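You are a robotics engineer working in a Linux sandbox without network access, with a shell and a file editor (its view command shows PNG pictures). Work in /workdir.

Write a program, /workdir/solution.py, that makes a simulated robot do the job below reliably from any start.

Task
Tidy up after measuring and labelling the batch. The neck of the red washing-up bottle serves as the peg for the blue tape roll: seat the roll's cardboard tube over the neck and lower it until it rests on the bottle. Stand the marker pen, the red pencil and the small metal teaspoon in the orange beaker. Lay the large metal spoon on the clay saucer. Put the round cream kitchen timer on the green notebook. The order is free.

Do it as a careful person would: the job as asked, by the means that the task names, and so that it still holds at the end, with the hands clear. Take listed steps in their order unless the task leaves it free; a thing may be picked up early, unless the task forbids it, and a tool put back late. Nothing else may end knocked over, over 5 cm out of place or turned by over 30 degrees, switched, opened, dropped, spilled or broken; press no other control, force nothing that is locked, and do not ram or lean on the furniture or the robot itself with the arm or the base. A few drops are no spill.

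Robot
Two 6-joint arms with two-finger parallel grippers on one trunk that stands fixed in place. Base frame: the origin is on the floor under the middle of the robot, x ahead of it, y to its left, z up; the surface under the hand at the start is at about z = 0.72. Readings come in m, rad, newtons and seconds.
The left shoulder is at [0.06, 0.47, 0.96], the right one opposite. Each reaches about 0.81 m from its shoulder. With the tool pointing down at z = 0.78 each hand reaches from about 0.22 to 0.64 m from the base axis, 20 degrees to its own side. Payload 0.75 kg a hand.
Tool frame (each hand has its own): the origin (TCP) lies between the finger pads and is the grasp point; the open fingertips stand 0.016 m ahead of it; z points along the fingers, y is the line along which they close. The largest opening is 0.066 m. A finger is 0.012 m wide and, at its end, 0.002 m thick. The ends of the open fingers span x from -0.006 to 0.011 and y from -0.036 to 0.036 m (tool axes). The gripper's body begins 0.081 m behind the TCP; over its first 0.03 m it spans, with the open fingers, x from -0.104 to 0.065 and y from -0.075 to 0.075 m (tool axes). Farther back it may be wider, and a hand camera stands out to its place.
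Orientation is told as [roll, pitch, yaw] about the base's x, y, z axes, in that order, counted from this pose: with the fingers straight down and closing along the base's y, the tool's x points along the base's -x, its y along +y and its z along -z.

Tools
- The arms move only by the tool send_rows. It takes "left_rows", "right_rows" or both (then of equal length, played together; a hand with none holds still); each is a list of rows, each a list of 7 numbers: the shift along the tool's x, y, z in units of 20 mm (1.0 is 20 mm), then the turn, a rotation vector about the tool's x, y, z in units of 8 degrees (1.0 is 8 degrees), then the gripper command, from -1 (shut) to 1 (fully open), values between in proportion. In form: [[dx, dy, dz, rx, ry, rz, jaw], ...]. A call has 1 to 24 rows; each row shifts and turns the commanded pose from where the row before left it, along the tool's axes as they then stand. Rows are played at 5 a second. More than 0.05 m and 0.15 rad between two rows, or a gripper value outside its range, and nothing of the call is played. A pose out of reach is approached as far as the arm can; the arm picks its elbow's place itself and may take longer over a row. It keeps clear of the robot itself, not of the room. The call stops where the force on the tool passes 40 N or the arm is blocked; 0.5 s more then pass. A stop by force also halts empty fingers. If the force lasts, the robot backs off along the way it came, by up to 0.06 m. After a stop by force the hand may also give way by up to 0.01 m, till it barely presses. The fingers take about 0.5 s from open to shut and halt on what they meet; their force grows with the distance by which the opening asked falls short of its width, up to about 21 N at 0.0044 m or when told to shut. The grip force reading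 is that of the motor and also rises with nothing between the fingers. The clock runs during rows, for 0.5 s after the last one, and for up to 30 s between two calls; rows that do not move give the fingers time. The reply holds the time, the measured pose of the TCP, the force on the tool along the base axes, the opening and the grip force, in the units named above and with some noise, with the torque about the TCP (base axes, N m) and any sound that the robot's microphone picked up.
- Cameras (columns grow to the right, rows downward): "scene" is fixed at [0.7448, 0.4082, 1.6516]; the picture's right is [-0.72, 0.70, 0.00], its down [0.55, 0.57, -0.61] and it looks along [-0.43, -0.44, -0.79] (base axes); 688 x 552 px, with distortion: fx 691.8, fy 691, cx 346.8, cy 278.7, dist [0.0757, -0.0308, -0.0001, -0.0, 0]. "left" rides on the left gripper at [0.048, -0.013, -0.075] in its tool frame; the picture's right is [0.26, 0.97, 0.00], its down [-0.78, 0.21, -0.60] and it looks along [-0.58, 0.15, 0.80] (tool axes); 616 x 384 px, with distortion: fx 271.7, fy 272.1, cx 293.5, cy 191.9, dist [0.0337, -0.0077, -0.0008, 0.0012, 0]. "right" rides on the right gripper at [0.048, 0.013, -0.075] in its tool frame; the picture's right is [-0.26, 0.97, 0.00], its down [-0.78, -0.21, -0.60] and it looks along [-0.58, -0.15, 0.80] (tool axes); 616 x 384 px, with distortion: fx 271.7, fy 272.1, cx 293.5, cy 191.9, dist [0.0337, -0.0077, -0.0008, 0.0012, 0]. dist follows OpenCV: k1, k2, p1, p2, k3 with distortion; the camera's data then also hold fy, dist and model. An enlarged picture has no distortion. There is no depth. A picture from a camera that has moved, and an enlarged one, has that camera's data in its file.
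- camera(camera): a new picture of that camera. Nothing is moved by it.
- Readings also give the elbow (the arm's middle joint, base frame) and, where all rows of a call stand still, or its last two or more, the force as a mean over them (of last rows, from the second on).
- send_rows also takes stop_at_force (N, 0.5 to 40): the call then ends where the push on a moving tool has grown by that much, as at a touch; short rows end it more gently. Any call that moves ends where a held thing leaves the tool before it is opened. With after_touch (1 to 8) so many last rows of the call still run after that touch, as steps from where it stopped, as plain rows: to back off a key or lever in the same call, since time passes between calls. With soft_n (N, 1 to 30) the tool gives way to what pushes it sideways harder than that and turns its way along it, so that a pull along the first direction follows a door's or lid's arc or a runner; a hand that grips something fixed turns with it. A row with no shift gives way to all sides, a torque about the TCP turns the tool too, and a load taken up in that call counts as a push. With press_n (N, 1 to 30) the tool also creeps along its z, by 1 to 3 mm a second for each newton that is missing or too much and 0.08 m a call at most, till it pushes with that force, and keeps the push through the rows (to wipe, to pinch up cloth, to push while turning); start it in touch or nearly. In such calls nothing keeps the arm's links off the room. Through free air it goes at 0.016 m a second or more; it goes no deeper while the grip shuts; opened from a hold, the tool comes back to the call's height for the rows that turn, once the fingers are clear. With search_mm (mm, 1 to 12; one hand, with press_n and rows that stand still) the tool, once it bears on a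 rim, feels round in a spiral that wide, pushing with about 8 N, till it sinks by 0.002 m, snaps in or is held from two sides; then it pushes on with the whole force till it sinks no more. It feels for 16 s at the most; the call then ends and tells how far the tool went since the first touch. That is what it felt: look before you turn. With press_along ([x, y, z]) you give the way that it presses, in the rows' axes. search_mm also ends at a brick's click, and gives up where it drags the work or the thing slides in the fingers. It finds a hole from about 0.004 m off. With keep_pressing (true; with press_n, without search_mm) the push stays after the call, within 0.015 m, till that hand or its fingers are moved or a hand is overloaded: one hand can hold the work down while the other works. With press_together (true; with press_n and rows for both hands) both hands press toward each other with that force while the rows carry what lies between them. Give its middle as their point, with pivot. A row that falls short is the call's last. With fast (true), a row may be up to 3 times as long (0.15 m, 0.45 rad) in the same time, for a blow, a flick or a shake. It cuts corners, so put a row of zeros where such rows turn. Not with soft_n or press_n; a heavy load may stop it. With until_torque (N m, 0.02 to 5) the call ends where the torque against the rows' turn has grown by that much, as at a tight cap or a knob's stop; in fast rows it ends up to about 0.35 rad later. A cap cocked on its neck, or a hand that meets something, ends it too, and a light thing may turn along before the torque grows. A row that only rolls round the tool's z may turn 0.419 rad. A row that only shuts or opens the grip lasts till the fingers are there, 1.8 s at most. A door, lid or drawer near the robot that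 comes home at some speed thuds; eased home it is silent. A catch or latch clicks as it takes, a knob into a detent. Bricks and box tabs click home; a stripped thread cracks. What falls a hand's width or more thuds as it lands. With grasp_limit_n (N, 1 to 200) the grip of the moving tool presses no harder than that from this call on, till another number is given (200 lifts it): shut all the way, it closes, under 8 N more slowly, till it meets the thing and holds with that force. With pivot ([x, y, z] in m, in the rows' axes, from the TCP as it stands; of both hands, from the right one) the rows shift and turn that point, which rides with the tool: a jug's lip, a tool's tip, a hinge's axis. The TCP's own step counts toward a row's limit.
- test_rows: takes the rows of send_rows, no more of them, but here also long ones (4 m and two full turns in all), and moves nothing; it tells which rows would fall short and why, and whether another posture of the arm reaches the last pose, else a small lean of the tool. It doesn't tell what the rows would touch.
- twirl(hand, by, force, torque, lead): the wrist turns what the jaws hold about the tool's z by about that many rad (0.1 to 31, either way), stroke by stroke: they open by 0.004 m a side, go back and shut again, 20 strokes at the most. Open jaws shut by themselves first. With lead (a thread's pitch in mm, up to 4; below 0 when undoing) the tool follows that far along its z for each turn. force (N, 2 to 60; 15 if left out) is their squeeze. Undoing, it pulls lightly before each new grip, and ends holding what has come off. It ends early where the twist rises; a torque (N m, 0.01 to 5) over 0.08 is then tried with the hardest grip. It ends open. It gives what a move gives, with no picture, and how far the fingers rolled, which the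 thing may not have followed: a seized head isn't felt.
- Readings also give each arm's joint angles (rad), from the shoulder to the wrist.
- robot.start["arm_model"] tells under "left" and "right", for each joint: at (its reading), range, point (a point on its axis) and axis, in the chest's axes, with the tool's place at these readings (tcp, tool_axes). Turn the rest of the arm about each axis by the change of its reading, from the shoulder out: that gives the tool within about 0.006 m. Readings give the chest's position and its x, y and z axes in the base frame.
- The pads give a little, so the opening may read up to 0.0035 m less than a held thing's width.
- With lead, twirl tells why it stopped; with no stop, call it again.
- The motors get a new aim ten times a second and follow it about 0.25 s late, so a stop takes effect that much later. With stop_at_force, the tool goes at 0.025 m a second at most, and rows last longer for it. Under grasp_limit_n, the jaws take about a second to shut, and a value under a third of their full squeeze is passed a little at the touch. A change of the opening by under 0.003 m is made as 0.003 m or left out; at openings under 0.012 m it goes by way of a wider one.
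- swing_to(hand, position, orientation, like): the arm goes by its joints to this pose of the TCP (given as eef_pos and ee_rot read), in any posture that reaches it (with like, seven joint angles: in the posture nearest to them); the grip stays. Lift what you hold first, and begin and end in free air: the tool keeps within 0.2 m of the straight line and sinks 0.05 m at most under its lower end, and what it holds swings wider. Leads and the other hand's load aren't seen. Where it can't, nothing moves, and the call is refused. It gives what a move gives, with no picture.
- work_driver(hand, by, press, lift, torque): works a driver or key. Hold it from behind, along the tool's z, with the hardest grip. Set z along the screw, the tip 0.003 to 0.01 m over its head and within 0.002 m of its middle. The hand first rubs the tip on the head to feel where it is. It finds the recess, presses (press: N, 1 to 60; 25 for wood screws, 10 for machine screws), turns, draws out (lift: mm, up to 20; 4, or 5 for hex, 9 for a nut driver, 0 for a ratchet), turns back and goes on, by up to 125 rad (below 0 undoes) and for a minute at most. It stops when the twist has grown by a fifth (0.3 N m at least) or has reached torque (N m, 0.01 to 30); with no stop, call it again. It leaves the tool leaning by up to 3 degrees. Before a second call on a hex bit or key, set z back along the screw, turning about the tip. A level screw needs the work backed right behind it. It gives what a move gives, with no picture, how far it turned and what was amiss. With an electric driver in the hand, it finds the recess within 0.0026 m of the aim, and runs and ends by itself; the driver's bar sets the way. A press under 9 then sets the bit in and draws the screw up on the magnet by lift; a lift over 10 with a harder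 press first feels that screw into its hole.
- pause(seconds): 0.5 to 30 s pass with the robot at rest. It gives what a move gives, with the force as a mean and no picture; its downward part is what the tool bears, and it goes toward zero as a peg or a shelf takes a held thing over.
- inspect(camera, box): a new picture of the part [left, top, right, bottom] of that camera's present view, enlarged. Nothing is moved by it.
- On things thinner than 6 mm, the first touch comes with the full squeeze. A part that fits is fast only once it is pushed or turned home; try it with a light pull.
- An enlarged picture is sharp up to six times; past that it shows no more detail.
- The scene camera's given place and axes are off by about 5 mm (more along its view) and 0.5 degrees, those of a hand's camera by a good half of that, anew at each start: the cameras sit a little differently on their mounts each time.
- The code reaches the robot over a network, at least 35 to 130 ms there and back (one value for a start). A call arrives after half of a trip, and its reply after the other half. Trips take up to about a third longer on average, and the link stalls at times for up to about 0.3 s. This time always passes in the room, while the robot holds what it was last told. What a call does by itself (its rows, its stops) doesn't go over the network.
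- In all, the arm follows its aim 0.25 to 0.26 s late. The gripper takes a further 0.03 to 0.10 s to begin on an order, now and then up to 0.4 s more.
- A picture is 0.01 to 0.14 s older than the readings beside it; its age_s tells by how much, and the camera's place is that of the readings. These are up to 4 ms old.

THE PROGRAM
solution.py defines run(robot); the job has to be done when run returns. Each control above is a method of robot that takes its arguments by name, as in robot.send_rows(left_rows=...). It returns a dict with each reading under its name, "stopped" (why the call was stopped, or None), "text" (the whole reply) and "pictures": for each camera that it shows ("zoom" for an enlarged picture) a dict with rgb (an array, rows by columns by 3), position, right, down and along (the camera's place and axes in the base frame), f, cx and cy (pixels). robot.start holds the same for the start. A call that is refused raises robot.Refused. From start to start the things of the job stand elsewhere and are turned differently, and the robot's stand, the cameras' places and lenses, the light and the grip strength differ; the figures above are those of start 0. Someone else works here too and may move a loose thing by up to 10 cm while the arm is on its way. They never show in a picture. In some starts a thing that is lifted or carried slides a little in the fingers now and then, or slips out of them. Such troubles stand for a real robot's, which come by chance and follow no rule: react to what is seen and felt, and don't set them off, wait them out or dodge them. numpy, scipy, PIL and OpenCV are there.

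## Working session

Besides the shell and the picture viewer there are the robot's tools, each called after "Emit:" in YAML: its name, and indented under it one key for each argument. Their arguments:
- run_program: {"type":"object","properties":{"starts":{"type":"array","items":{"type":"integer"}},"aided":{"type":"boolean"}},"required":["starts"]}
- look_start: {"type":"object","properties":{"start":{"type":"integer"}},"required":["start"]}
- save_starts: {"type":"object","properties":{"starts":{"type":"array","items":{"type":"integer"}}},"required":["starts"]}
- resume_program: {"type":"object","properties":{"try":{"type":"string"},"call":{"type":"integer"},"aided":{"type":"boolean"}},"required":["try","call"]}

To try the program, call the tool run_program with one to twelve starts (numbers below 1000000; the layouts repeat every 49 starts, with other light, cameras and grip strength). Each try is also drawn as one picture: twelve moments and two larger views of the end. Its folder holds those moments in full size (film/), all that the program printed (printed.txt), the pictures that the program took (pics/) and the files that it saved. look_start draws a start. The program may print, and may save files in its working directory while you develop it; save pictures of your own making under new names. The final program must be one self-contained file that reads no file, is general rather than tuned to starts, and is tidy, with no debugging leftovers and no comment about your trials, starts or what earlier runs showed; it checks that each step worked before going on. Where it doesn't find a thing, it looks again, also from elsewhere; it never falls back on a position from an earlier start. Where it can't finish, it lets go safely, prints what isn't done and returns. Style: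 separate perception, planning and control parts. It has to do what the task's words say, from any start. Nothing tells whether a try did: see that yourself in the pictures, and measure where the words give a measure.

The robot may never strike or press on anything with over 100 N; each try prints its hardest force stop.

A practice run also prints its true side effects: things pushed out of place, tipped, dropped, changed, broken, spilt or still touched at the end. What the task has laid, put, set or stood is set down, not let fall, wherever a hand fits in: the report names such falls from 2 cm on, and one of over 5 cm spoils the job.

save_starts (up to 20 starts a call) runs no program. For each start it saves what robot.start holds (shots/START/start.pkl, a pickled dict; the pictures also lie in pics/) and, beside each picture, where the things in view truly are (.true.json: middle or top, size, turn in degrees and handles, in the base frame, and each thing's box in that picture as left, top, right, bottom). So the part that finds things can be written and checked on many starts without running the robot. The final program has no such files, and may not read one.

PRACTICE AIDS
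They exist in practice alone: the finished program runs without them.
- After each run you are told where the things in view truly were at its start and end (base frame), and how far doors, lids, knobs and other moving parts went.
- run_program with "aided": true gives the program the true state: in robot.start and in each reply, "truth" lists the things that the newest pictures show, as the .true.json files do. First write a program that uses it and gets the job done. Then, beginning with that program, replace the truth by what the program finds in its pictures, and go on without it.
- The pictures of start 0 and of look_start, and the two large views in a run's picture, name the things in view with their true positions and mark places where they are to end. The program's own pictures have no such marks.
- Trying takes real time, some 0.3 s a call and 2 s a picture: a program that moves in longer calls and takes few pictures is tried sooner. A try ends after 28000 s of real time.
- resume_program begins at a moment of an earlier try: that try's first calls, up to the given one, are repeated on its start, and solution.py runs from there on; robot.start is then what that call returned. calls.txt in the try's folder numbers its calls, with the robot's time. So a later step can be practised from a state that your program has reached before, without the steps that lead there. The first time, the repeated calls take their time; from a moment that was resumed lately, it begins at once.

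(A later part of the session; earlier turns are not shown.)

```bash
cd /workdir && cat src/p3_world.py src/p4_space.py
```

```text
# ======================================================================================
# Perception: the state of the table
# ======================================================================================

BYSTANDERS = ("vinegar", "basin")
FAR_SIDE = prism((0.95, 0), TABLE, 0.95, 0.01, half=(0.2, 1.0))


class World:
    """Where each thing is thought to be. A doubted one was not seen there at the last look."""

    SURE, LIKELY, POSSIBLE = 0.62, 0.52, 0.42

    def __init__(self):
        self.shapes = all_shapes()
        self.things = [name for name in self.shapes if name not in BYSTANDERS]
        self.poses, self.hosts, self.doubted = {}, {}, set()
        self.unexplored = {name for name, shape in self.shapes.items() if shape.height > 0.1}

    def solids(self, name):
        shape, T = self.shapes[name], self.poses[name]
        return placed(shape.solids, T) if T[2, 2] > 0.995 or shape.balls is None else as_prisms(carried(T, shape.balls))

    def obstacles(self, side, without=()):
        """All that an arm must not touch: also the other arm at rest, and wherever a tall thing may stand unseen."""
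        prisms = [FAR_SIDE, prism((0.04, -0.47 if side == "left" else 0.47), 1.0, 1.35, 0.09, half=(0.17, 0))]
        for name in self.unexplored - set(self.poses):
            shape = self.shapes[name]
            low, high = np.array(shape.region)
            prisms.append(prism((low + high) / 2, TABLE, TABLE + shape.height, shape.width, half=(high - low) / 2))
        return prisms + [solid for name in self.poses if name not in without for solid in self.solids(name)]

    def unobscured(self, name, views, under=None):
        """The views without what other things hide. The thing under it hides nothing, and nor do its fellows there."""
        open_to = {name, under} | {guest for guest, host in self.hosts.items() if host == under} | self.doubted
        solids = [corners_of(self.solids(other)) for other in self.poses if other not in open_to]
        views = [view.blocked_by(solids) for view in views]
        if under == "beaker":
            mouth = apply(self.poses[under], circle(24) * 0.041 + UP * BEAKER_RIM)
            views = [view.blocked_by([corners_of(self.solids(under))], mouth) for view in views]
        return views

    def believe(self, name, T):
        """Take a new pose for a thing; what rests on it goes along."""
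        for guest in [guest for guest, host in self.hosts.items() if host == name]:
            self.poses[guest] = T @ inverse(self.poses[name]) @ self.poses[guest]
        self.poses[name] = T
        self.doubted.discard(name)

    def track(self, name, views):
        """See whether a thing on the table is still in its place, or else near it."""
        shape, T = self.shapes[name], self.poses[name]
        if evidence(views, shape.outline, T[None], 0.002)[1][0] < 0.25:
            return
        views = self.unobscured(name, views)
        best = polish(shape, views, T, level_moves(shape))
        if best.shown < 0.25:
            return
        if best.fit < self.SURE:
            hub = apply(T, shape.hub * EX[None])[0]
            other = search(shape, views, views, raster(hub[:2] - 0.13, hub[:2] + 0.13, 0.004, T[2, 3]).reshape(-1, 3))
            if other.fit > max(best.fit + 0.08, self.LIKELY):
                best = other
        if best.fit > self.POSSIBLE:
            self.believe(name, best.T)
        else:
            self.doubted.add(name)

    def find(self, name, views):
        """Search the whole table for a thing; the first view leads, and if that will not do, all of them."""
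        shape, views = self.shapes[name], self.unobscured(name, views)
        spots = raster(*shape.region, 0.008 if name in BYSTANDERS else 0.004).reshape(-1, 3)
        best = search(shape, views[:1], views, spots)
        if len(views) > 1 and (best.fit < self.SURE or name in BYSTANDERS):
            best = strongest([best, search(shape, views, views, spots)])
        if best.fit > self.LIKELY:
            self.hosts.pop(name, None)
            self.believe(name, best.T)

    def confirm(self, name, views):
        """See whether a thing rests on its host as it was set down."""
        shape, T, host = self.shapes[name], self.poses[name], self.hosts[name]
        views = self.unobscured(name, views, host)
        if host == "beaker":
            best = search_in_beaker(shape, views, self.poses[host], T)
        else:
            best = polish(shape, views, T, free_moves(shape), 0.006)
        if best.fit > self.POSSIBLE:
            self.believe(name, best.T)
        else:
            self.doubted.add(name)

    def glance(self, views, held=None):
        for name in self.things:
            if name in self.poses and name not in self.hosts and name != held:
                self.track(name, views)

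    def survey(self, views, names):
        for name in names:
            if name in self.hosts:
                self.confirm(name, views)
            elif name in self.poses:
                self.track(name, views)
            if not self.knows(name):
                self.find(name, views)

    def knows(self, name):
        return name in self.poses and name not in self.doubted

    def done(self, chore):
        return self.hosts.get(chore.thing) == chore.host


# ======================================================================================
# Planning: free space and routes
# ======================================================================================

ROBOT_STAND = [prism((-0.05, 0), 0.785, 0.835, 0.002, half=(0.22, 0.63)), prism((-0.2, 0), 0.8, 1.7, 0.04)]
NO_BALLS = np.zeros((0, 4))


def link_balls(model, q):
    """Balls along the forearm and the upper arm."""
    elbow, wrist, _ = model.chain(q)
    share = np.array([0.15, 0.32, 0.5, 0.68, 0.85, 1.0])[:, None]
    fore = wrist[..., None, :] + share * (elbow - wrist)[..., None, :]
    upper = model.shoulder + share[1:] * (elbow - model.shoulder)[..., None, :]
    centres = np.concatenate([fore, upper], -2)
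    return np.concatenate([centres, np.full(centres.shape[:-1] + (1,), 0.042)], -1)


@dataclass
class Space:
    """What one arm, with its jaws at some opening and perhaps a load, has to keep clear of."""

    side: str
    model: Kinematics
    prisms: list
    opening: float = FULL_OPENING
    load: np.ndarray = field(default_factory=lambda: NO_BALLS)

    def gap(self, balls):
        own_base = [prism(self.model.shoulder, 0.8, 1.03, 0.075)]
        return (distance_to(self.prisms + ROBOT_STAND + own_base, balls[..., :3]) - balls[..., 3]).min(-1, initial=0.12)

    def clearance(self, q, at_table=False):
        """The least gap of the arm, the hand and its load. At a grasp, the fingertips and the load may be at the table."""
        fingers, body = hand_balls(self.side, self.opening)
        balls = carried(self.model.forward(q), np.vstack([fingers, self.load, body]))
        above = balls[..., 2] - balls[..., 3] - TABLE
        above[..., :len(fingers) + len(self.load)] += 0.03 * at_table
        links = link_balls(self.model, q)
        link_gap = (distance_to(self.prisms + ROBOT_STAND, links[..., :3]) - links[..., 3]).min(-1)
        return np.minimum(np.minimum(self.gap(balls), link_gap), above.min(-1))

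    def waypoints(self, start, goal, count=500):
        """Postures that might serve on a way: round both ends, straight above and behind them, and between."""
        chance = np.random.default_rng(0)
        share = np.clip(chance.uniform(-0.4, 1.4, (count, 1)), 0, 1)
        noise = chance.normal(size=(count, 6)) * [0.25, 0.25, 0.3, 0.2, 0.3, 0.15] - [0, 0.4, 0, 0, 0, 0]
        postures = [start + share * (goal - start) + chance.uniform(0.05, 1, (count, 1)) * noise]
        up, back = combinations([0, 0.03, 0.06, 0.1, 0.15, 0.2], [0, 0.04, 0.09])
        for q in (start, goal):
            postures.append(self.model.solve_near(shift(np.outer(up, UP)) @ self.model.forward(q) @ shift(np.outer(-back, UP)), q))
        postures = np.vstack(postures)
        over_table = self.model.forward(postures)[:, 0, 3] > 0.25
        return postures[(self.model.margin(postures) > 0.02) & (over_table | (len(self.load) == 0))]

    def route(self, start, goal):
        """Corners of a short way through joint space, with a wide margin if there is room for one."""
        for margin in (0.03, 0.015, 0.007):
            corners = self.route_with(start, goal, margin)
            if corners is not None:
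                return corners
        raise Trouble(f"no free way for the {self.side} arm")

    def route_with(self, start, goal, margin):
        """The shortest way by the waypoints that keeps the margin, or near its ends what they have."""
        ends = np.array([start, goal])
        room, spots = self.clearance(ends) - 0.002, self.model.forward(ends)[:, :3, 3]

        def clear(q):
            away = norm(self.model.forward(q)[:, None, :3, 3] - spots)
            return self.clearance(q) >= np.minimum(margin, (room + 5 * margin * away).min(1))

        def joined(a, b):
            return clear(np.linspace(a, b, int(effort(b - a) / 0.02) + 3)).all()

        if joined(start, goal):
            return [goal]
        nodes = self.waypoints(start, goal)
        nodes = np.vstack([ends, nodes[clear(nodes)]])
        lengths, tried = effort(nodes[:, None] - nodes) ** 1.2 + 0.02, {}
        for _ in range(400):
            onward, way = dijkstra(lengths, indices=1, return_predecessors=True)[1], [0]
            while way[-1] > 1 or len(way) == 1:
                way.append(onward[way[-1]])
            if way[-1] != 1:
                return None
            for leg in zip(way, way[1:]):
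                tried[leg] = tried.get(leg) or joined(*nodes[list(leg)])
                lengths[leg] = lengths[leg[::-1]] = lengths[leg] * tried[leg]
            if all(tried[leg] for leg in zip(way, way[1:])):
                return nodes[way[1:]]
        return None


def effort(step):
    """Roughly how far (m) a change of the joints moves the farthest part of the hand."""
    return norm(step * np.array([0.6, 0.6, 0.45, 0.2, 0.22, 0.11]))


def line(model, q, T, step=0.01):
    """Postures that take the tool straight from posture q to pose T."""
    start = model.forward(q)
    twist = twist_between(start, T)
    count = int(max(norm(twist[3:]) / step, norm(twist[:3]) / (4 * step))) + 1
    path = [q]
    for share in np.arange(1, count + 1) / count:
        path.append(model.solve_near(nudged(start, twist * share), path[-1]))
    return np.array(path[1:])


def lookouts(space, lens, targets, count=4000):
    """Postures well clear of everything, and how many of the target points the hand's camera sees from each."""
    chance = np.random.default_rng(0)
    outward = 1 if space.side == "left" else -1
    spots = chance.uniform([0.25, -0.15, 0.82], [0.56, 0.36, 1.02], (count, 3)) * [1, outward, 1]
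    heading = bearing(spots - space.model.shoulder) + chance.normal(0, 0.9, count)
    axes = tool_axes(heading, chance.uniform(0, 1.4, count), chance.uniform(-np.pi, np.pi, count))
    q = space.model.solve(pose(axes, spots)).reshape(-1, 6)
    q = q[(space.model.margin(q) > 0.08) & (np.abs(q[:, 2] - 1.7) < 0.75) & (np.abs(q[:, 3]) < 2.0)]
    q = q[space.clearance(q) > 0.055]
    tool = space.model.forward(q)
    eye = (tool @ lens.T)[:, None, :3, 3]
    near = norm(targets[:, :2] - eye[..., :2]) < 1.8 * (eye[..., 2] - TABLE)
    return q, (lens.sees(apply(inverse(tool), targets)) & near).sum(1)
```

```bash
cd /workdir && cat src/p5_plan.py
```

```text
# ======================================================================================
# Planning: how to take each thing and how to set it down
# ======================================================================================

HOPELESS = 10.0


def shortfall(value, wish, least):
    """A cost that is 0 down to the wished value, 1 at the least value and hopeless below that."""
    lack = np.maximum(wish - value, 0) / (wish - least)
    return np.minimum(lack, 1) ** 2 + (lack > 1) * (HOPELESS + 2 * lack)


def spread(gene, low, high):
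    return low + gene * (high - low)


def half_turn(gene):
    return np.pi * (gene > 0.5)


def tilted(toward):
    """Rotations that tilt the vertical toward level vectors, by the angles that their lengths give."""
    return from_rotvec(np.cross(UP, toward).reshape(-1, 3)).reshape(toward.shape + (3,))


def pinch(axes, at, height, opening):
    """Tool poses with a point of a thing along x midway between the fingers, and their lowest corner at a height."""
    z = height + 0.0055 * np.abs(axes[:, 2, 0]) + (opening / 2 + 0.002) * np.abs(axes[:, 2, 1])
    tips = np.c_[at[:, 0], (at[:, 2] - z) * axes[:, 2, 1] / axes[:, 1, 1], z]
    return pose(axes, tips - axes @ [0.0025, 0, TIP])


@dataclass(eq=False)
class Chore:
    """A thing and the host where it belongs. Genes from 0 to 1 shape the grasp and the setting down;
    the fourth and fifth choose between half turns.
    grasps(genes) gives tool poses in the thing's frame and their cost. settings(genes, hold), for the thing's poses
    in the tool frame, gives its way (n, k, 4, 4) in the host's frame and the cost of that."""

    thing: str
    host: str
    opening: float      # of the jaws before the grasp
    widths: tuple       # the readings of the jaws that a good grasp gives
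    loosened: float     # of the jaws when they let go
    dive = 0.0          # how far past the planned grasp the fingers are sent, so that they meet the table
    snug = 0.0          # by how much less room than usual the hand has at the host
    round = False

    def approach(self, tool):
        """The offset from which the hand comes to the grasp."""
        return UP * 0.06 + 0 * tool[..., :3, 2]

    def retreat(self, tool, thing):
        """Offsets (n, 2, 3) by which the hand leaves what it has set down."""
        return self.approach(tool)[:, None] * np.array([[0.5], [1.1]])


@dataclass(eq=False)
class StandStick(Chore):
    """Taken near one end, raised upright and put into the beaker with its foot on the floor."""

    half_length: float
    radius: float       # where it is taken
    foot_radius: float
    insets: tuple       # how far from its end it may be taken
    roll: float
    either_way: bool
    dive: float

    def grasps(self, g):
        lean, roll = spread(g[:, 0], -0.6, 0.87), spread(g[:, 1], -self.roll, self.roll)
        end = half_turn(g[:, 3]) * self.either_way
        axes = turn(0, roll) @ tool_axes(end, lean, half_turn(g[:, 4]))
        at = np.outer((spread(g[:, 2], *self.insets) - self.half_length) * np.cos(end), EX) + UP * self.radius
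        cost = (roll / self.roll) ** 2 + 0.6 * (lean / 0.87) ** 2 + 0.5 * (g[:, 2] - 0.5) ** 2
        return pinch(axes, at, 0.0 if self.dive else 0.002, self.opening), cost

    def settings(self, g, hold):
        tool = inverse(hold)
        down = np.outer(-np.sign(tool[:, 0, 3]), EX)
        ahead = unit(tool[:, :3, 2] * [0, 1, 1])
        upright = np.stack([ahead, np.cross(ahead, down), -down], 1)
        foot = level_vector(g[:, 1] * (0.03 - self.foot_radius), 2 * np.pi * g[:, 2])
        crossing = level_vector(g[:, 3] * (0.035 - self.radius), 2 * np.pi * g[:, 4])
        tilt = (crossing - foot) / BEAKER_RIM
        entry = level_vector(g[:, 5] * 0.02, 2 * np.pi * g[:, 6]) + UP * (BEAKER_RIM + 0.025)
        early = np.linspace(1, 0, 6)[:, None]
        feet = early * entry[:, None] + (1 - early) * (foot + UP * (BEAKER_FLOOR + 0.005))[:, None]
        axes = tilted(tilt[:, None] - early * EX * 0.45 * g[:, 7, None, None]) @ upright[:, None]
        ways = pose(axes, feet) @ shift(-down * self.half_length - UP * self.radius)[:, None]
        cost = 0.5 * np.maximum(1 - norm(tilt) / 0.25, 0) ** 2 + 0.3 * g[:, 5] ** 2 + 0.3 * g[:, 7] ** 2
        return pose(turn(2, 2 * np.pi * g[:, 0]), np.zeros(3))[:, None] @ ways, cost


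class LaySpoon(Chore):
    """Taken at its neck and laid with the bowl on the saucer's floor and the handle on the rim."""

    def grasps(self, g):
        lean, roll = spread(g[:, 0], -0.75, 0.75), spread(g[:, 1], -0.55, 0.55)
        at = np.outer(spread(g[:, 2], 0.0, 0.018), EX) + UP * 0.0145
        axes = turn(0, roll) @ tool_axes(0.0, lean, half_turn(g[:, 4]))
        return pinch(axes, at, 0.003, self.opening), 1.5 * (roll / 0.55) ** 2 + 0.6 * (lean / 0.75) ** 2 + 0.5 * (g[:, 2] - 0.6) ** 2

    def settings(self, g, hold):
        resting = pose(turn(1, 0.15), [0.022, 0, 0.007]) @ shift(-0.065 * EX)
        return pose(turn(2, 2 * np.pi * g[:, :1]), np.outer([0.06, 0.03, 0], UP)) @ resting, np.zeros(len(g))


class HangTape(Chore):
    """Taken by its wall and lowered over the bottle's neck onto the shoulder."""

    SEAT, snug, round = 0.132, 0.005, True

    def grasps(self, g):
        lean = spread(g[:, 1], -0.95, 0.95)
        axes = tool_axes(0.0, lean, half_turn(g[:, 4]))
        tips = np.outer(0.004 * np.sin(lean), EX) + [0, 0.047, 0.02] + axes[:, :, 2] * 0.011
        around = pose(turn(2, 2 * np.pi * g[:, 0]), np.zeros(3))
        return around @ pose(axes, tips - axes @ [0.0025, 0, TIP]), 0.8 * (lean / 0.95) ** 2

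    def settings(self, g, hold):
        fingers = inverse(hold)[:, :3, 2] * [1, 1, 0]
        tilt = -fingers[:, None] * 0.5 * g[:, 1, None, None] * np.array([1, 1, 0.5, 0, 0])[:, None]
        heights = np.array([0.25, 0.21, 0.18, 0.155, self.SEAT]) + 0.04 * norm(tilt)
        ways = pose(turn(2, 2 * np.pi * g[:, :1]) @ tilted(tilt), heights[..., None] * UP)
        return ways, g[:, 1] ** 2

    def retreat(self, tool, thing):
        outward = unit((tool[:, :3, 3] - thing[:, :3, 3]) * [1, 1, 0])
        return np.stack([UP * 0.03 + 0.003 * outward, UP * 0.045 + 0.03 * outward], 1)


class PutTimer(Chore):
    """Taken by its body, under the dial, and set on the middle of the notebook."""

    round = True

    def grasps(self, g):
        axes = tool_axes(2 * np.pi * g[:, 0], spread(g[:, 1], 0.55, 0.9), half_turn(g[:, 4]))
        tips = UP * 0.019 + axes[:, :, 2] * 0.007
        return pose(axes, tips - axes @ [0.0025, 0, TIP]), 0.8 * (g[:, 1] - 0.65) ** 2

    def settings(self, g, hold):
        aside = level_vector(0.025 * g[:, 1], 2 * np.pi * g[:, 2])
        return pose(turn(2, 2 * np.pi * g[:, :1]), aside[:, None] + np.outer([0.063, 0.038, 0.013], UP)), g[:, 1] ** 2

    def approach(self, tool):
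        return -0.06 * tool[..., :3, 2]


def all_chores():
    return [
        PutTimer("timer", "notebook", FULL_OPENING, (0.054, 0.0635), FULL_OPENING),
        HangTape("tape", "bottle", 0.036, (0.012, 0.022), 0.024),
        LaySpoon("spoon", "saucer", 0.024, (0.0012, 0.012), 0.022),
        StandStick("teaspoon", "beaker", 0.024, (0.0012, 0.012), 0.02, 0.07, 0.002, 0.012, (0.01, 0.028), 0.1, False, 0.003),
        StandStick("marker", "beaker", 0.034, (0.013, 0.023), 0.03, 0.0675, 0.009, 0.009, (0.008, 0.024), 0.35, True, 0.0),
        StandStick("pencil", "beaker", 0.024, (0.003, 0.011), 0.02, 0.086, 0.00375, 0.004, (0.018, 0.055), 0.16, True, 0.003)]


@dataclass
class Plan:
    side: str
    genes: np.ndarray
    cost: float
    hold: np.ndarray        # the thing's pose in the tool frame
    taking: np.ndarray      # postures: hovering, halfway, grasping, lifted
    setting: np.ndarray     # postures from the entry to the release, and two of the retreat


class Planner:
    """Breeds grasps and settings of one chore for one arm, for the world as it is known now."""

    GRASP_GENES, GENES = 5, 13

    def __init__(self, world, chore, arm, goal=None):
        """With a goal, the thing is to be laid there on the table instead of on its host."""
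        self.chore, self.side, self.model, self.goal = chore, arm.side, arm.model, goal
        self.thing, self.host = world.poses[chore.thing], world.poses.get(chore.host)
        self.load = world.shapes[chore.thing].balls
        self.around = world.obstacles(arm.side, without=[chore.thing])
        self.beside_host = world.obstacles(arm.side, without=[chore.thing, chore.host]) if goal is None else self.around

    def ways(self, genes, holds):
        if self.goal is None:
            ways, cost = self.chore.settings(genes[:, self.GRASP_GENES:], holds)
            return self.host @ ways, cost
        turned = pose(turn(2, 2 * np.pi * genes[:, -1:] * self.chore.round), np.outer([0.05, 0.025, 0.001], UP))
        return self.goal @ turned, 0.0

    def stroke(self, T):
        """The easier of the two postures for each series of tool poses (n, k, 4, 4), and its strain."""
        q = self.model.solve_near(T[:, None], self.model.solve(T[:, T.shape[1] // 2])[:, :, None])
        others = np.delete(np.minimum(q - self.model.LOW, self.model.HIGH - q), 2, -1).min((-1, -2))
        strain = (shortfall(others, 0.25, 0.05) + 2 * shortfall(q[..., 2].min(-1), 1.05, 0.5)
                  + shortfall(-q[..., 2].max(-1), -2.35, -2.75) + 0.05 * np.abs(q[..., 3]).max(-1) ** 2
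                  + shortfall(-np.abs(np.diff(q[..., 3])).max(-1), -0.15, -0.6))
        best = strain.argmin(1)
        return q[np.arange(len(q)), best], strain.min(1)

    def rate(self, genes, hold=None):
        """Cost, hold and postures for each set of genes. With a hold given, the thing is in the hand already."""
        chore, count = self.chore, len(genes)
        if hold is None:
            grasps, cost = chore.grasps(genes)
            holds, tool = inverse(grasps), self.thing @ grasps
            back = chore.approach(tool)
            taking, strain = self.stroke(shift(np.stack([back, back / 2, 0 * back, UP * 0.05 + 0 * back], 1)) @ tool[:, None])
            cost = cost + strain
        else:
            holds, cost, taking = np.broadcast_to(hold, (count, 4, 4)), np.zeros(count), np.zeros((count, 0, 6))
        ways, awkward = self.ways(genes, holds)
        tools = ways @ inverse(holds)[:, None]
        leaving = shift(chore.retreat(tools[:, -1], ways[:, -1])) @ tools[:, -1:]
        setting, strain = self.stroke(np.concatenate([tools, leaving], 1))
        cost = cost + awkward + strain + 0.7 * effort(taking[:, -1:] - setting[:, :1]).sum(1) ** 2

        chosen = np.argsort(np.maximum(cost, HOPELESS), kind="stable")[:300]
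        crowding = np.full(count, 1e3)
        hand = Space(self.side, self.model, self.around, chore.loosened)
        load = carried(ways[chosen], self.load)
        gaps = [hand.clearance(setting[chosen]).min(1) + chore.snug, hand.gap(load[:, :-1]).min(1) + chore.snug + 0.003,
                replace(hand, prisms=self.beside_host).gap(load[:, -1]) + 0.003]
        if hold is None:
            gaps.append(np.minimum(replace(hand, opening=chore.opening).clearance(taking[chosen, 1:], at_table=True).min(1),
                                   replace(hand, opening=FULL_OPENING).clearance(taking[chosen, 0]) - 0.005))
        crowding[chosen] = sum(1.5 * shortfall(gap, 0.016, 0.002) for gap in gaps)
        return cost + crowding, holds, taking, setting

    def plan(self, genes, hold=None):
        return Plan(self.side, genes, *(part[0] for part in self.rate(genes[None], hold)))

    def best(self, hold=None, seed=0):
        chance = np.random.default_rng(seed)
        genes = chance.random((3000, self.GENES))
        for size in np.geomspace(0.25, 0.02, 16):
            genes = genes[np.argsort(self.rate(genes, hold)[0])]
            kinds = (genes[:, 3:5] > 0.5) @ [1, 2]
            elders = np.vstack([genes[kinds == kind][:8] for kind in range(4)])
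            young, mates = elders[chance.integers(len(elders), size=(2, 268))]
            young = np.where(chance.random(young.shape) < 0.15, mates, young)
            young = young + chance.normal(0, size, young.shape) * (chance.random(young.shape) < 0.4)
            young = np.where(chance.random(young.shape) < 0.03, chance.random(young.shape), young)
            genes = np.vstack([elders, np.where(chance.random(young.shape) < 0.5, young % 1, np.clip(young, 0, 1))])
        return self.plan(genes[self.rate(genes, hold)[0].argmin()], hold)


def cheapest(planners, hold=None, good=3.0):
    """The best plan of some planners, which try again while it is not good. None if all are hopeless."""
    plans = []
    for seed in range(3):
        plans += [planner.best(hold, seed) for planner in planners]
        best = min(plans, key=lambda plan: plan.cost)
        if best.cost < good:
            break
    return best if best.cost < HOPELESS else None


def free_places(world, name, count):
    """Poses on the middle of the table, within reach of both arms, where a thing has room."""
    chance = np.random.default_rng(0)
    poses = pose(turn(2, chance.uniform(-np.pi, np.pi, 400)), chance.uniform([0.34, -0.25, TABLE], [0.52, 0.25, TABLE], (400, 3)))
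    balls = carried(poses, world.shapes[name].balls)
    room = (distance_to(world.obstacles("left", without=[name]), balls[..., :3]) - balls[..., 3]).min(1)
    return poses[np.argsort(-np.minimum(room, 0.04) + 0.02 * np.abs(poses[:, 1, 3]))[:count]]
```

```bash
cd /workdir && cat src/p6_ctrl.py src/p7_job.py
```

```text
# ======================================================================================
# Control
# ======================================================================================

class Arm:
    """Moves one arm by its joints, making up for the play that friction leaves in them."""

    SIGNS = {"left": np.array([-1, 1, 1, -1, 1, -1]), "right": np.ones(6)}
    SLACK = np.array([0.001, 0.001, 0.0012, 0.003, 0.003, 0.005])

    def __init__(self, rig, side):
        self.rig, self.side = rig, side
        self.shoulder = np.array([0.06, 0.47 if side == "left" else -0.47, 0.96])
        self.nominal = self.model = Kinematics(self.shoulder)
        self.aim, self.jaw = self.q, 1.0
        self.lag, self.adrift = self.usual_lag(self.q), False

    def reading(self, name):
        return self.rig.reply[f"{self.side}_{name}"]

    @property
    def read_pose(self):
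        return pose(Rotation.from_euler("xyz", self.reading("ee_rot")).as_matrix() @ DOWN, self.reading("eef_pos"))

    @property
    def q(self):
        """Joint readings, sharpened by the finer reading of the tool's pose."""
        q = np.delete(self.reading("joint angles"), 2) * self.SIGNS[self.side]
        weight = np.r_[[1.0] * 3, [4.0] * 3]
        J = self.nominal.jacobian(q) * weight[:, None]
        miss = twist_between(self.nominal.forward(q), self.read_pose) * weight
        return q + np.linalg.solve(J.T @ J + 0.1 * np.eye(6), J.T @ miss)

    @property
    def pose(self):
        return self.model.forward(self.q)

    @property
    def opening(self):
        return self.reading("gripper_width")

    def rows(self, aims):
        T = self.nominal.forward(np.vstack([self.aim, aims]))
        step = inverse(T[:-1]) @ T[1:]
        return np.c_[step[:, :3, 3] / 0.02, to_rotvec(step[:, :3, :3]) / np.radians(8), np.full(len(step), self.jaw)]

    def play(self, aims, **options):
        """Send joint aims, one for each row."""
        for first in range(0, len(aims), 24):
            part = aims[first:first + 24]
            self.rig.call("send_rows", **{f"{self.side}_rows": self.rows(part).tolist()}, **options)
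            self.aim = part[-1]
            if self.rig.reply["stopped"]:
                self.aim, self.lag, self.adrift = self.q, self.usual_lag(self.q), True
                raise Stopped(f"the {self.side} arm was stopped: {self.rig.reply['stopped']}")

    @staticmethod
    def usual_lag(q):
        """Reading minus aim, for joints that last moved backward and forward. Friction grows with the load."""
        reach = abs(0.62 * np.sin(q[1] + 0.2) + 0.38 * np.sin(q[1] + q[2]))
        return np.array([[0.002, 0.010 + 0.026 * reach ** 2, 0.006, 0.004, 0.005, 0.004],
                         [-0.002, -0.009, -0.008, -0.004, -0.003, -0.004]])

    def follow(self, path, speed=0.2):
        """Go through postures at a speed (m/s), starting and ending softly."""
        corners = np.vstack([self.q, path])
        along = np.r_[0, np.cumsum(effort(np.diff(corners, axis=0)) + 1e-9)]
        count = int(1.25 * along[-1] / (0.2 * speed)) + 1
        pace = np.minimum(np.minimum(np.arange(count) + 0.5, count - 0.5 - np.arange(count)), 2.5)
        marks = np.cumsum(pace) / pace.sum() * along[-1]
        aims, reached, way = [self.aim], corners[0].copy(), np.zeros(6)
        for mark in marks:
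            q = np.array([np.interp(mark, along, joint) for joint in corners.T])
            moves = np.abs(q - reached) > self.SLACK
            way[moves], reached[moves] = np.sign(q - reached)[moves], q[moves]
            gone = np.clip(mark / 0.1 - 0.5, 0, 1)
            lag = (1 - gone) * self.lag + gone * self.usual_lag(q)
            aim = np.where(way == 0, aims[-1], reached - np.where(way > 0, lag[1], lag[0]))
            step = aim - aims[-1]
            twist = twist_between(*self.nominal.forward(np.array([aims[-1], aim])))
            parts = int(max(norm(twist[:3]) / 0.135, norm(twist[3:]) / 0.045, np.abs(step).max() / 0.2)) + 1
            aims += [aims[-1] + step * k / parts for k in range(1, parts + 1)]
        self.play(np.array(aims[1:]))
        surprise = np.where(way == 0, 0, self.q - self.aim - np.where(way > 0, lag[1], lag[0]))
        self.lag = lag + surprise

    def settle(self, T, within=0.0012, tries=6):
        """Correct the last millimetres toward a pose; its position counts more than its turn."""
        weight = np.r_[[0.06] * 3, [1.0] * 3]
        for _ in range(tries):
            miss = twist_between(self.pose, T) * weight
            if norm(miss[3:]) < within and norm(miss[:3]) < 1.5 * within:
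                return
            J = self.model.jacobian(self.q) * weight[:, None]
            self.follow([self.q + np.linalg.solve(J.T @ J + 0.04 ** 2 * np.eye(6), J.T @ miss)], 0.05)

    def retake_aim(self):
        """After a stop the robot's aim is not known exactly; a swing to where the arm is sets it anew."""
        T = self.nominal.forward(self.aim)
        turned = Rotation.from_matrix(T[:3, :3] @ DOWN).as_euler("xyz")
        joints = np.insert(self.aim * self.SIGNS[self.side], 2, 0)
        self.rig.call("swing_to", hand=self.side, position=T[:3, 3].tolist(), orientation=turned.tolist(), like=joints.tolist())
        self.adrift = False

    def set_jaws(self, opening, **options):
        self.jaw = 2 * np.clip(opening / FULL_OPENING, 0, 1) - 1
        self.play(np.array([self.aim] * 2), **options)

    def balls(self):
        """Balls that cover the whole arm as it stands."""
        hand = carried(self.pose, np.vstack(hand_balls(self.side, self.opening)))
        return np.vstack([hand, link_balls(self.model, self.q)])


class Rig:
    """The robot: its arms, its cameras and what is known of their errors."""

    def __init__(self, robot):
        self.robot, self.reply = robot, robot.start
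        self.arms = {side: Arm(self, side) for side in SIDES}
        pictures = robot.start["pictures"]
        mounts = {side: inverse(arm.read_pose) @ told_pose(pictures[side]) for side, arm in self.arms.items()}
        shoulders = {side: arm.shoulder for side, arm in self.arms.items()}
        self.calibration = Calibration(told_pose(pictures["scene"]), shoulders, mounts)
        self.overview = View(pictures["scene"], self.calibration.scene)
        self.lenses = {side: View(pictures[side], mounts[side]) for side in SIDES}
        for side, lens in self.lenses.items():
            lens.hide(np.vstack(hand_balls(side, FULL_OPENING)))
        self.grain = None

    def call(self, name, **arguments):
        self.reply = getattr(self.robot, name)(**arguments)

    def masked(self, view):
        for arm in self.arms.values():
            view.hide(arm.balls())
        return view

    def scene_view(self, points, enlarged=None):
        """An enlarged scene picture round these points, put together from parts where one is too coarse."""
        pixels, size = self.overview.project(points), self.overview.size
        pixels = np.clip(pixels[pixels[:, 0] > -999], 0, size)
        low, high = pixels.min(0), pixels.max(0)
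        part = (size * np.clip(((high - low) / size).max(), 1 / 6, 1 / (enlarged or 1))).astype(int)
        starts = [np.linspace(a, b - s, int(np.ceil((b - a - s) / (s - 8))) + 1) if b - a > s + 1 else [(a + b - s) / 2]
                  for a, b, s in zip(low, high, part)]
        corners = [np.clip(corner, 0, size - part).astype(int) for corner in product(*starts)]
        counts = [((pixels >= c) & (pixels <= c + part)).all(1).sum() for c in corners]
        pictures = [self.robot.inspect(camera="scene", box=np.r_[c, c + part].tolist())["pictures"]["zoom"]
                    for c, count in zip(corners, counts) if count >= 0.1 * max(counts)]
        return self.masked(View(stitched(pictures), self.calibration.scene))

    def hand_view(self, arm):
        """A picture from a hand. Where it shows enough of the table, it also improves the calibration."""
        picture = self.robot.camera(camera=arm.side)["pictures"][arm.side]
        view = self.masked(View(picture, self.calibration.camera(arm.side, arm.q), (arm.side, arm.q)))
        scene, doubt = self.calibration.scene, self.calibration.doubt(arm.side, arm.q)
        rays = self.grain.register(view, scene, doubt, 55) or self.grain.register(view, scene, 0.01 + 1.5 * doubt, 90)
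        if rays:
            self.calibration.add(arm.side, arm.q, *rays)
            for each in self.arms.values():
                each.model = self.calibration.model(each.side)
        return view

    def aligned(self, views):
        """The views, with their cameras where the newest calibration puts them."""
        for view in views:
            view.T = self.calibration.camera(*view.source)
        return views


# ======================================================================================
# The job
# ======================================================================================

PARK = np.array([0, -0.9, 2.2, 0, 1.6, 0])


class Worker:
    """Looks, plans and moves, one chore and one arm at a time, and checks each step."""

    def __init__(self, robot):
        self.rig, self.world, self.chores = Rig(robot), World(), all_chores()
        self.arms = list(self.rig.arms.values())
        self.held, self.hold, self.taken_from = None, None, None

    # ---------------------------------------------------------------- moving

    def space(self, arm, extra=()):
        load = carried(self.hold, self.world.shapes[self.held].balls) if self.held else NO_BALLS
        return Space(arm.side, arm.model, self.world.obstacles(arm.side, [self.held]) + list(extra), arm.opening, load)

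    def go(self, arm, q, extra=()):
        arm.follow(self.space(arm, extra).route(arm.q, q))

    def slide(self, arm, poses, speed):
        """Take the tool straight from pose to pose."""
        path = [arm.q]
        for T in poses:
            path += list(line(arm.model, path[-1], T))
        arm.follow(path[1:], speed)

    def park(self, arm):
        if effort(arm.q - PARK) > 0.05:
            other = next(each for each in self.arms if each is not arm)
            self.go(arm, PARK, as_prisms(other.balls()[::2]))
        if arm.adrift:
            arm.retake_aim()
        if arm.jaw < 1 and not self.held:
            arm.set_jaws(FULL_OPENING)

    # ---------------------------------------------------------------- looking

    def table_view(self):
        area = raster((0.17, -0.62), (0.78, 0.45), 0.02).reshape(-1, 3)
        return self.rig.scene_view(np.vstack([area, area[area[:, 0] > 0.45] + UP * 0.22]), 3)

    def tour(self, arm, targets, count, calibrating):
        """Hand pictures from postures that see much of the targets or, while calibrating, teach most about the arm."""
        postures, seen = lookouts(self.space(arm), self.rig.lenses[arm.side], targets)
        views = []
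        for k in range(count):
            worth = np.log(np.minimum(seen, 200) + 1) * (1.2 if k < 3 else 0.7) - 0.25 * effort(postures - arm.q)
            if calibrating:
                worth += np.log(self.rig.calibration.doubt(arm.side, postures))
            if not len(worth) or not seen[worth.argmax()]:
                break
            q = postures[worth.argmax()]
            apart = effort(postures - q) > 0.12
            postures, seen = postures[apart], seen[apart]
            try:
                self.go(arm, q)
                views.append(self.rig.hand_view(arm))
            except Trouble as trouble:
                print(trouble)
        self.park(arm)
        return views

    def explore(self):
        """Find everything, and learn where the hands truly are."""
        rig, world = self.rig, self.world
        for arm in self.arms:
            self.park(arm)
        view = self.table_view()
        world.survey([view], world.things)
        rig.grain = GrainMap(view)
        for name in world.poses:
            rig.grain.leave_out(corners_of(world.solids(name)))
        grain = rig.grain.points[::25, ::25][rig.grain.seen[::25, ::25]]
        views = [view for arm in self.arms for view in self.tour(arm, grain, 8, calibrating=True)]
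        world.poses.clear()
        world.survey(rig.aligned([self.table_view()] + views), world.shapes)

    def look(self, arm, name):
        """Look closely round a thing with both cameras, and at what the hand holds."""
        world = self.world
        if self.held:
            world.poses[self.held] = arm.pose @ self.hold
        centre = world.poses[name][:3, 3]
        around = np.vstack([centre + circle(12) * 0.15, corners_of(world.solids(name)), arm.pose[:3, 3]])
        views = self.rig.aligned([self.rig.hand_view(arm), self.rig.scene_view(around)])
        if self.held:
            sighting = search_in_hand(world.shapes[self.held], views, arm.pose, self.hold)
            if sighting.fit > world.POSSIBLE:
                self.hold = inverse(arm.pose) @ sighting.T
            world.poses[self.held] = arm.pose @ self.hold
        world.glance(views, self.held)
        if not world.knows(name):
            raise Trouble(f"the {name} is not where it was")

    def has_moved(self, arm, name, by):
        before = self.world.poses[name]
        self.look(arm, name)
        return displacement(self.world.shapes[name], before, self.world.poses[name]) > by

    # ---------------------------------------------------------------- taking and setting down

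    def replan(self, chore, arm, plan, goal):
        """The plan as it fits the newest look, or a new one if it has become much worse."""
        planner = Planner(self.world, chore, arm, goal)
        kept = planner.plan(plan.genes, self.hold)
        if kept.cost < min(plan.cost + 2, HOPELESS):
            return replace(kept, cost=plan.cost)
        plan = cheapest([planner], self.hold)
        if plan is None:
            raise Trouble(f"the {arm.side} arm has no way to move the {chore.thing}")
        return plan

    def take(self, chore, arm, plan, goal):
        world = self.world
        for _ in range(6):
            self.go(arm, plan.taking[0])
            moved = self.has_moved(arm, chore.thing, 0.006)
            plan = self.replan(chore, arm, plan, goal)
            if moved or effort(plan.taking[0] - arm.q) > 0.04:
                continue
            hover = arm.model.forward(plan.taking[0])
            arm.set_jaws(chore.opening)
            self.close_in(chore, arm, plan, 0.028)
            if not self.has_moved(arm, chore.thing, 0.004):
                break
            self.slide(arm, [hover], 0.1)
            arm.set_jaws(FULL_OPENING)
            plan = self.replan(chore, arm, plan, goal)
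        else:
            raise Trouble(f"the {chore.thing} does not stay in place")
        self.close_in(chore, arm, plan, 0.008)
        self.close_in(chore, arm, plan, -chore.dive)
        arm.set_jaws(0)
        self.check_grip(chore, arm)
        self.taken_from = world.poses[chore.thing]
        hold = inverse(arm.pose) @ self.taken_from
        self.held, self.hold = chore.thing, pose(plan.hold[:3, :3], np.where(EY, plan.hold[:3, 3], hold[:3, 3]))
        self.slide(arm, [shift(UP * 0.05) @ arm.pose], 0.1)
        self.check_grip(chore, arm)
        return plan

    def close_in(self, chore, arm, plan, short):
        """Bring the tool to its grasp, but for a distance short of it."""
        grasp = self.world.poses[chore.thing] @ inverse(plan.hold)
        T = shift(unit(chore.approach(grasp)) * short) @ grasp
        self.slide(arm, [T], 0.06)
        if short >= 0:
            arm.settle(T)

    @staticmethod
    def check_grip(chore, arm):
        if not chore.widths[0] < arm.opening < chore.widths[1]:
            raise Trouble(f"the {chore.thing} is not in the grip")

    def set_down(self, chore, arm, plan, goal):
        watched = chore.host if goal is None else chore.thing
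        for _ in range(6):
            self.go(arm, plan.setting[0])
            self.check_grip(chore, arm)
            moved = self.has_moved(arm, watched, 0.006) and goal is None
            plan = self.replan(chore, arm, plan, goal)
            if moved or effort(plan.setting[0] - arm.q) > 0.04:
                continue
            way = arm.model.forward(plan.setting[:-3])
            self.slide(arm, way[:1], 0.06)
            arm.settle(way[0], 0.002)
            self.slide(arm, way[1:], 0.08)
            arm.settle(way[-1], 0.002, 3)
            self.check_grip(chore, arm)
            if not (self.has_moved(arm, watched, 0.008) and goal is None):
                break
            self.slide(arm, way[::-1], 0.08)
            plan = self.replan(chore, arm, plan, goal)
        else:
            raise Trouble(f"the {watched} does not stay in place")
        final, *retreat = arm.model.forward(Planner(self.world, chore, arm, goal).plan(plan.genes, self.hold).setting[-3:])
        self.slide(arm, [final], 0.04)
        arm.settle(final, 0.0015, 2)
        self.check_grip(chore, arm)
        self.world.poses[chore.thing] = arm.pose @ self.hold if goal is None else goal
        if goal is None:
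            self.world.hosts[chore.thing] = chore.host
        self.held = self.hold = None
        arm.set_jaws(chore.loosened)
        self.slide(arm, retreat, 0.06)

    # ---------------------------------------------------------------- the whole

    def carry_out(self, chore):
        plan = cheapest([Planner(self.world, chore, arm) for arm in self.arms])
        if plan is None:
            raise Trouble(f"no arm has a way to move the {chore.thing}")
        arm = self.rig.arms[plan.side]
        try:
            plan = self.take(chore, arm, plan, None)
            self.set_down(chore, arm, plan, None)
        except Trouble as trouble:
            print(trouble)
            self.held = self.hold = None
            arm.set_jaws(chore.loosened)
            self.slide(arm, [shift(UP * 0.05) @ arm.pose], 0.06)
        self.park(arm)

    def work(self):
        self.explore()
        for chore in self.chores * 2:
            if not self.world.done(chore) and self.world.knows(chore.thing) and self.world.knows(chore.host):
                try:
                    self.carry_out(chore)
                except Trouble as trouble:
                    print(trouble)
                self.world.survey([self.table_view()], self.world.things)


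def run(robot):
    worker = Worker(robot)
    worker.work()
    for chore in worker.chores:
        if not worker.world.done(chore):
            print(f"not done: the {chore.thing} is not on the {chore.host}")
```

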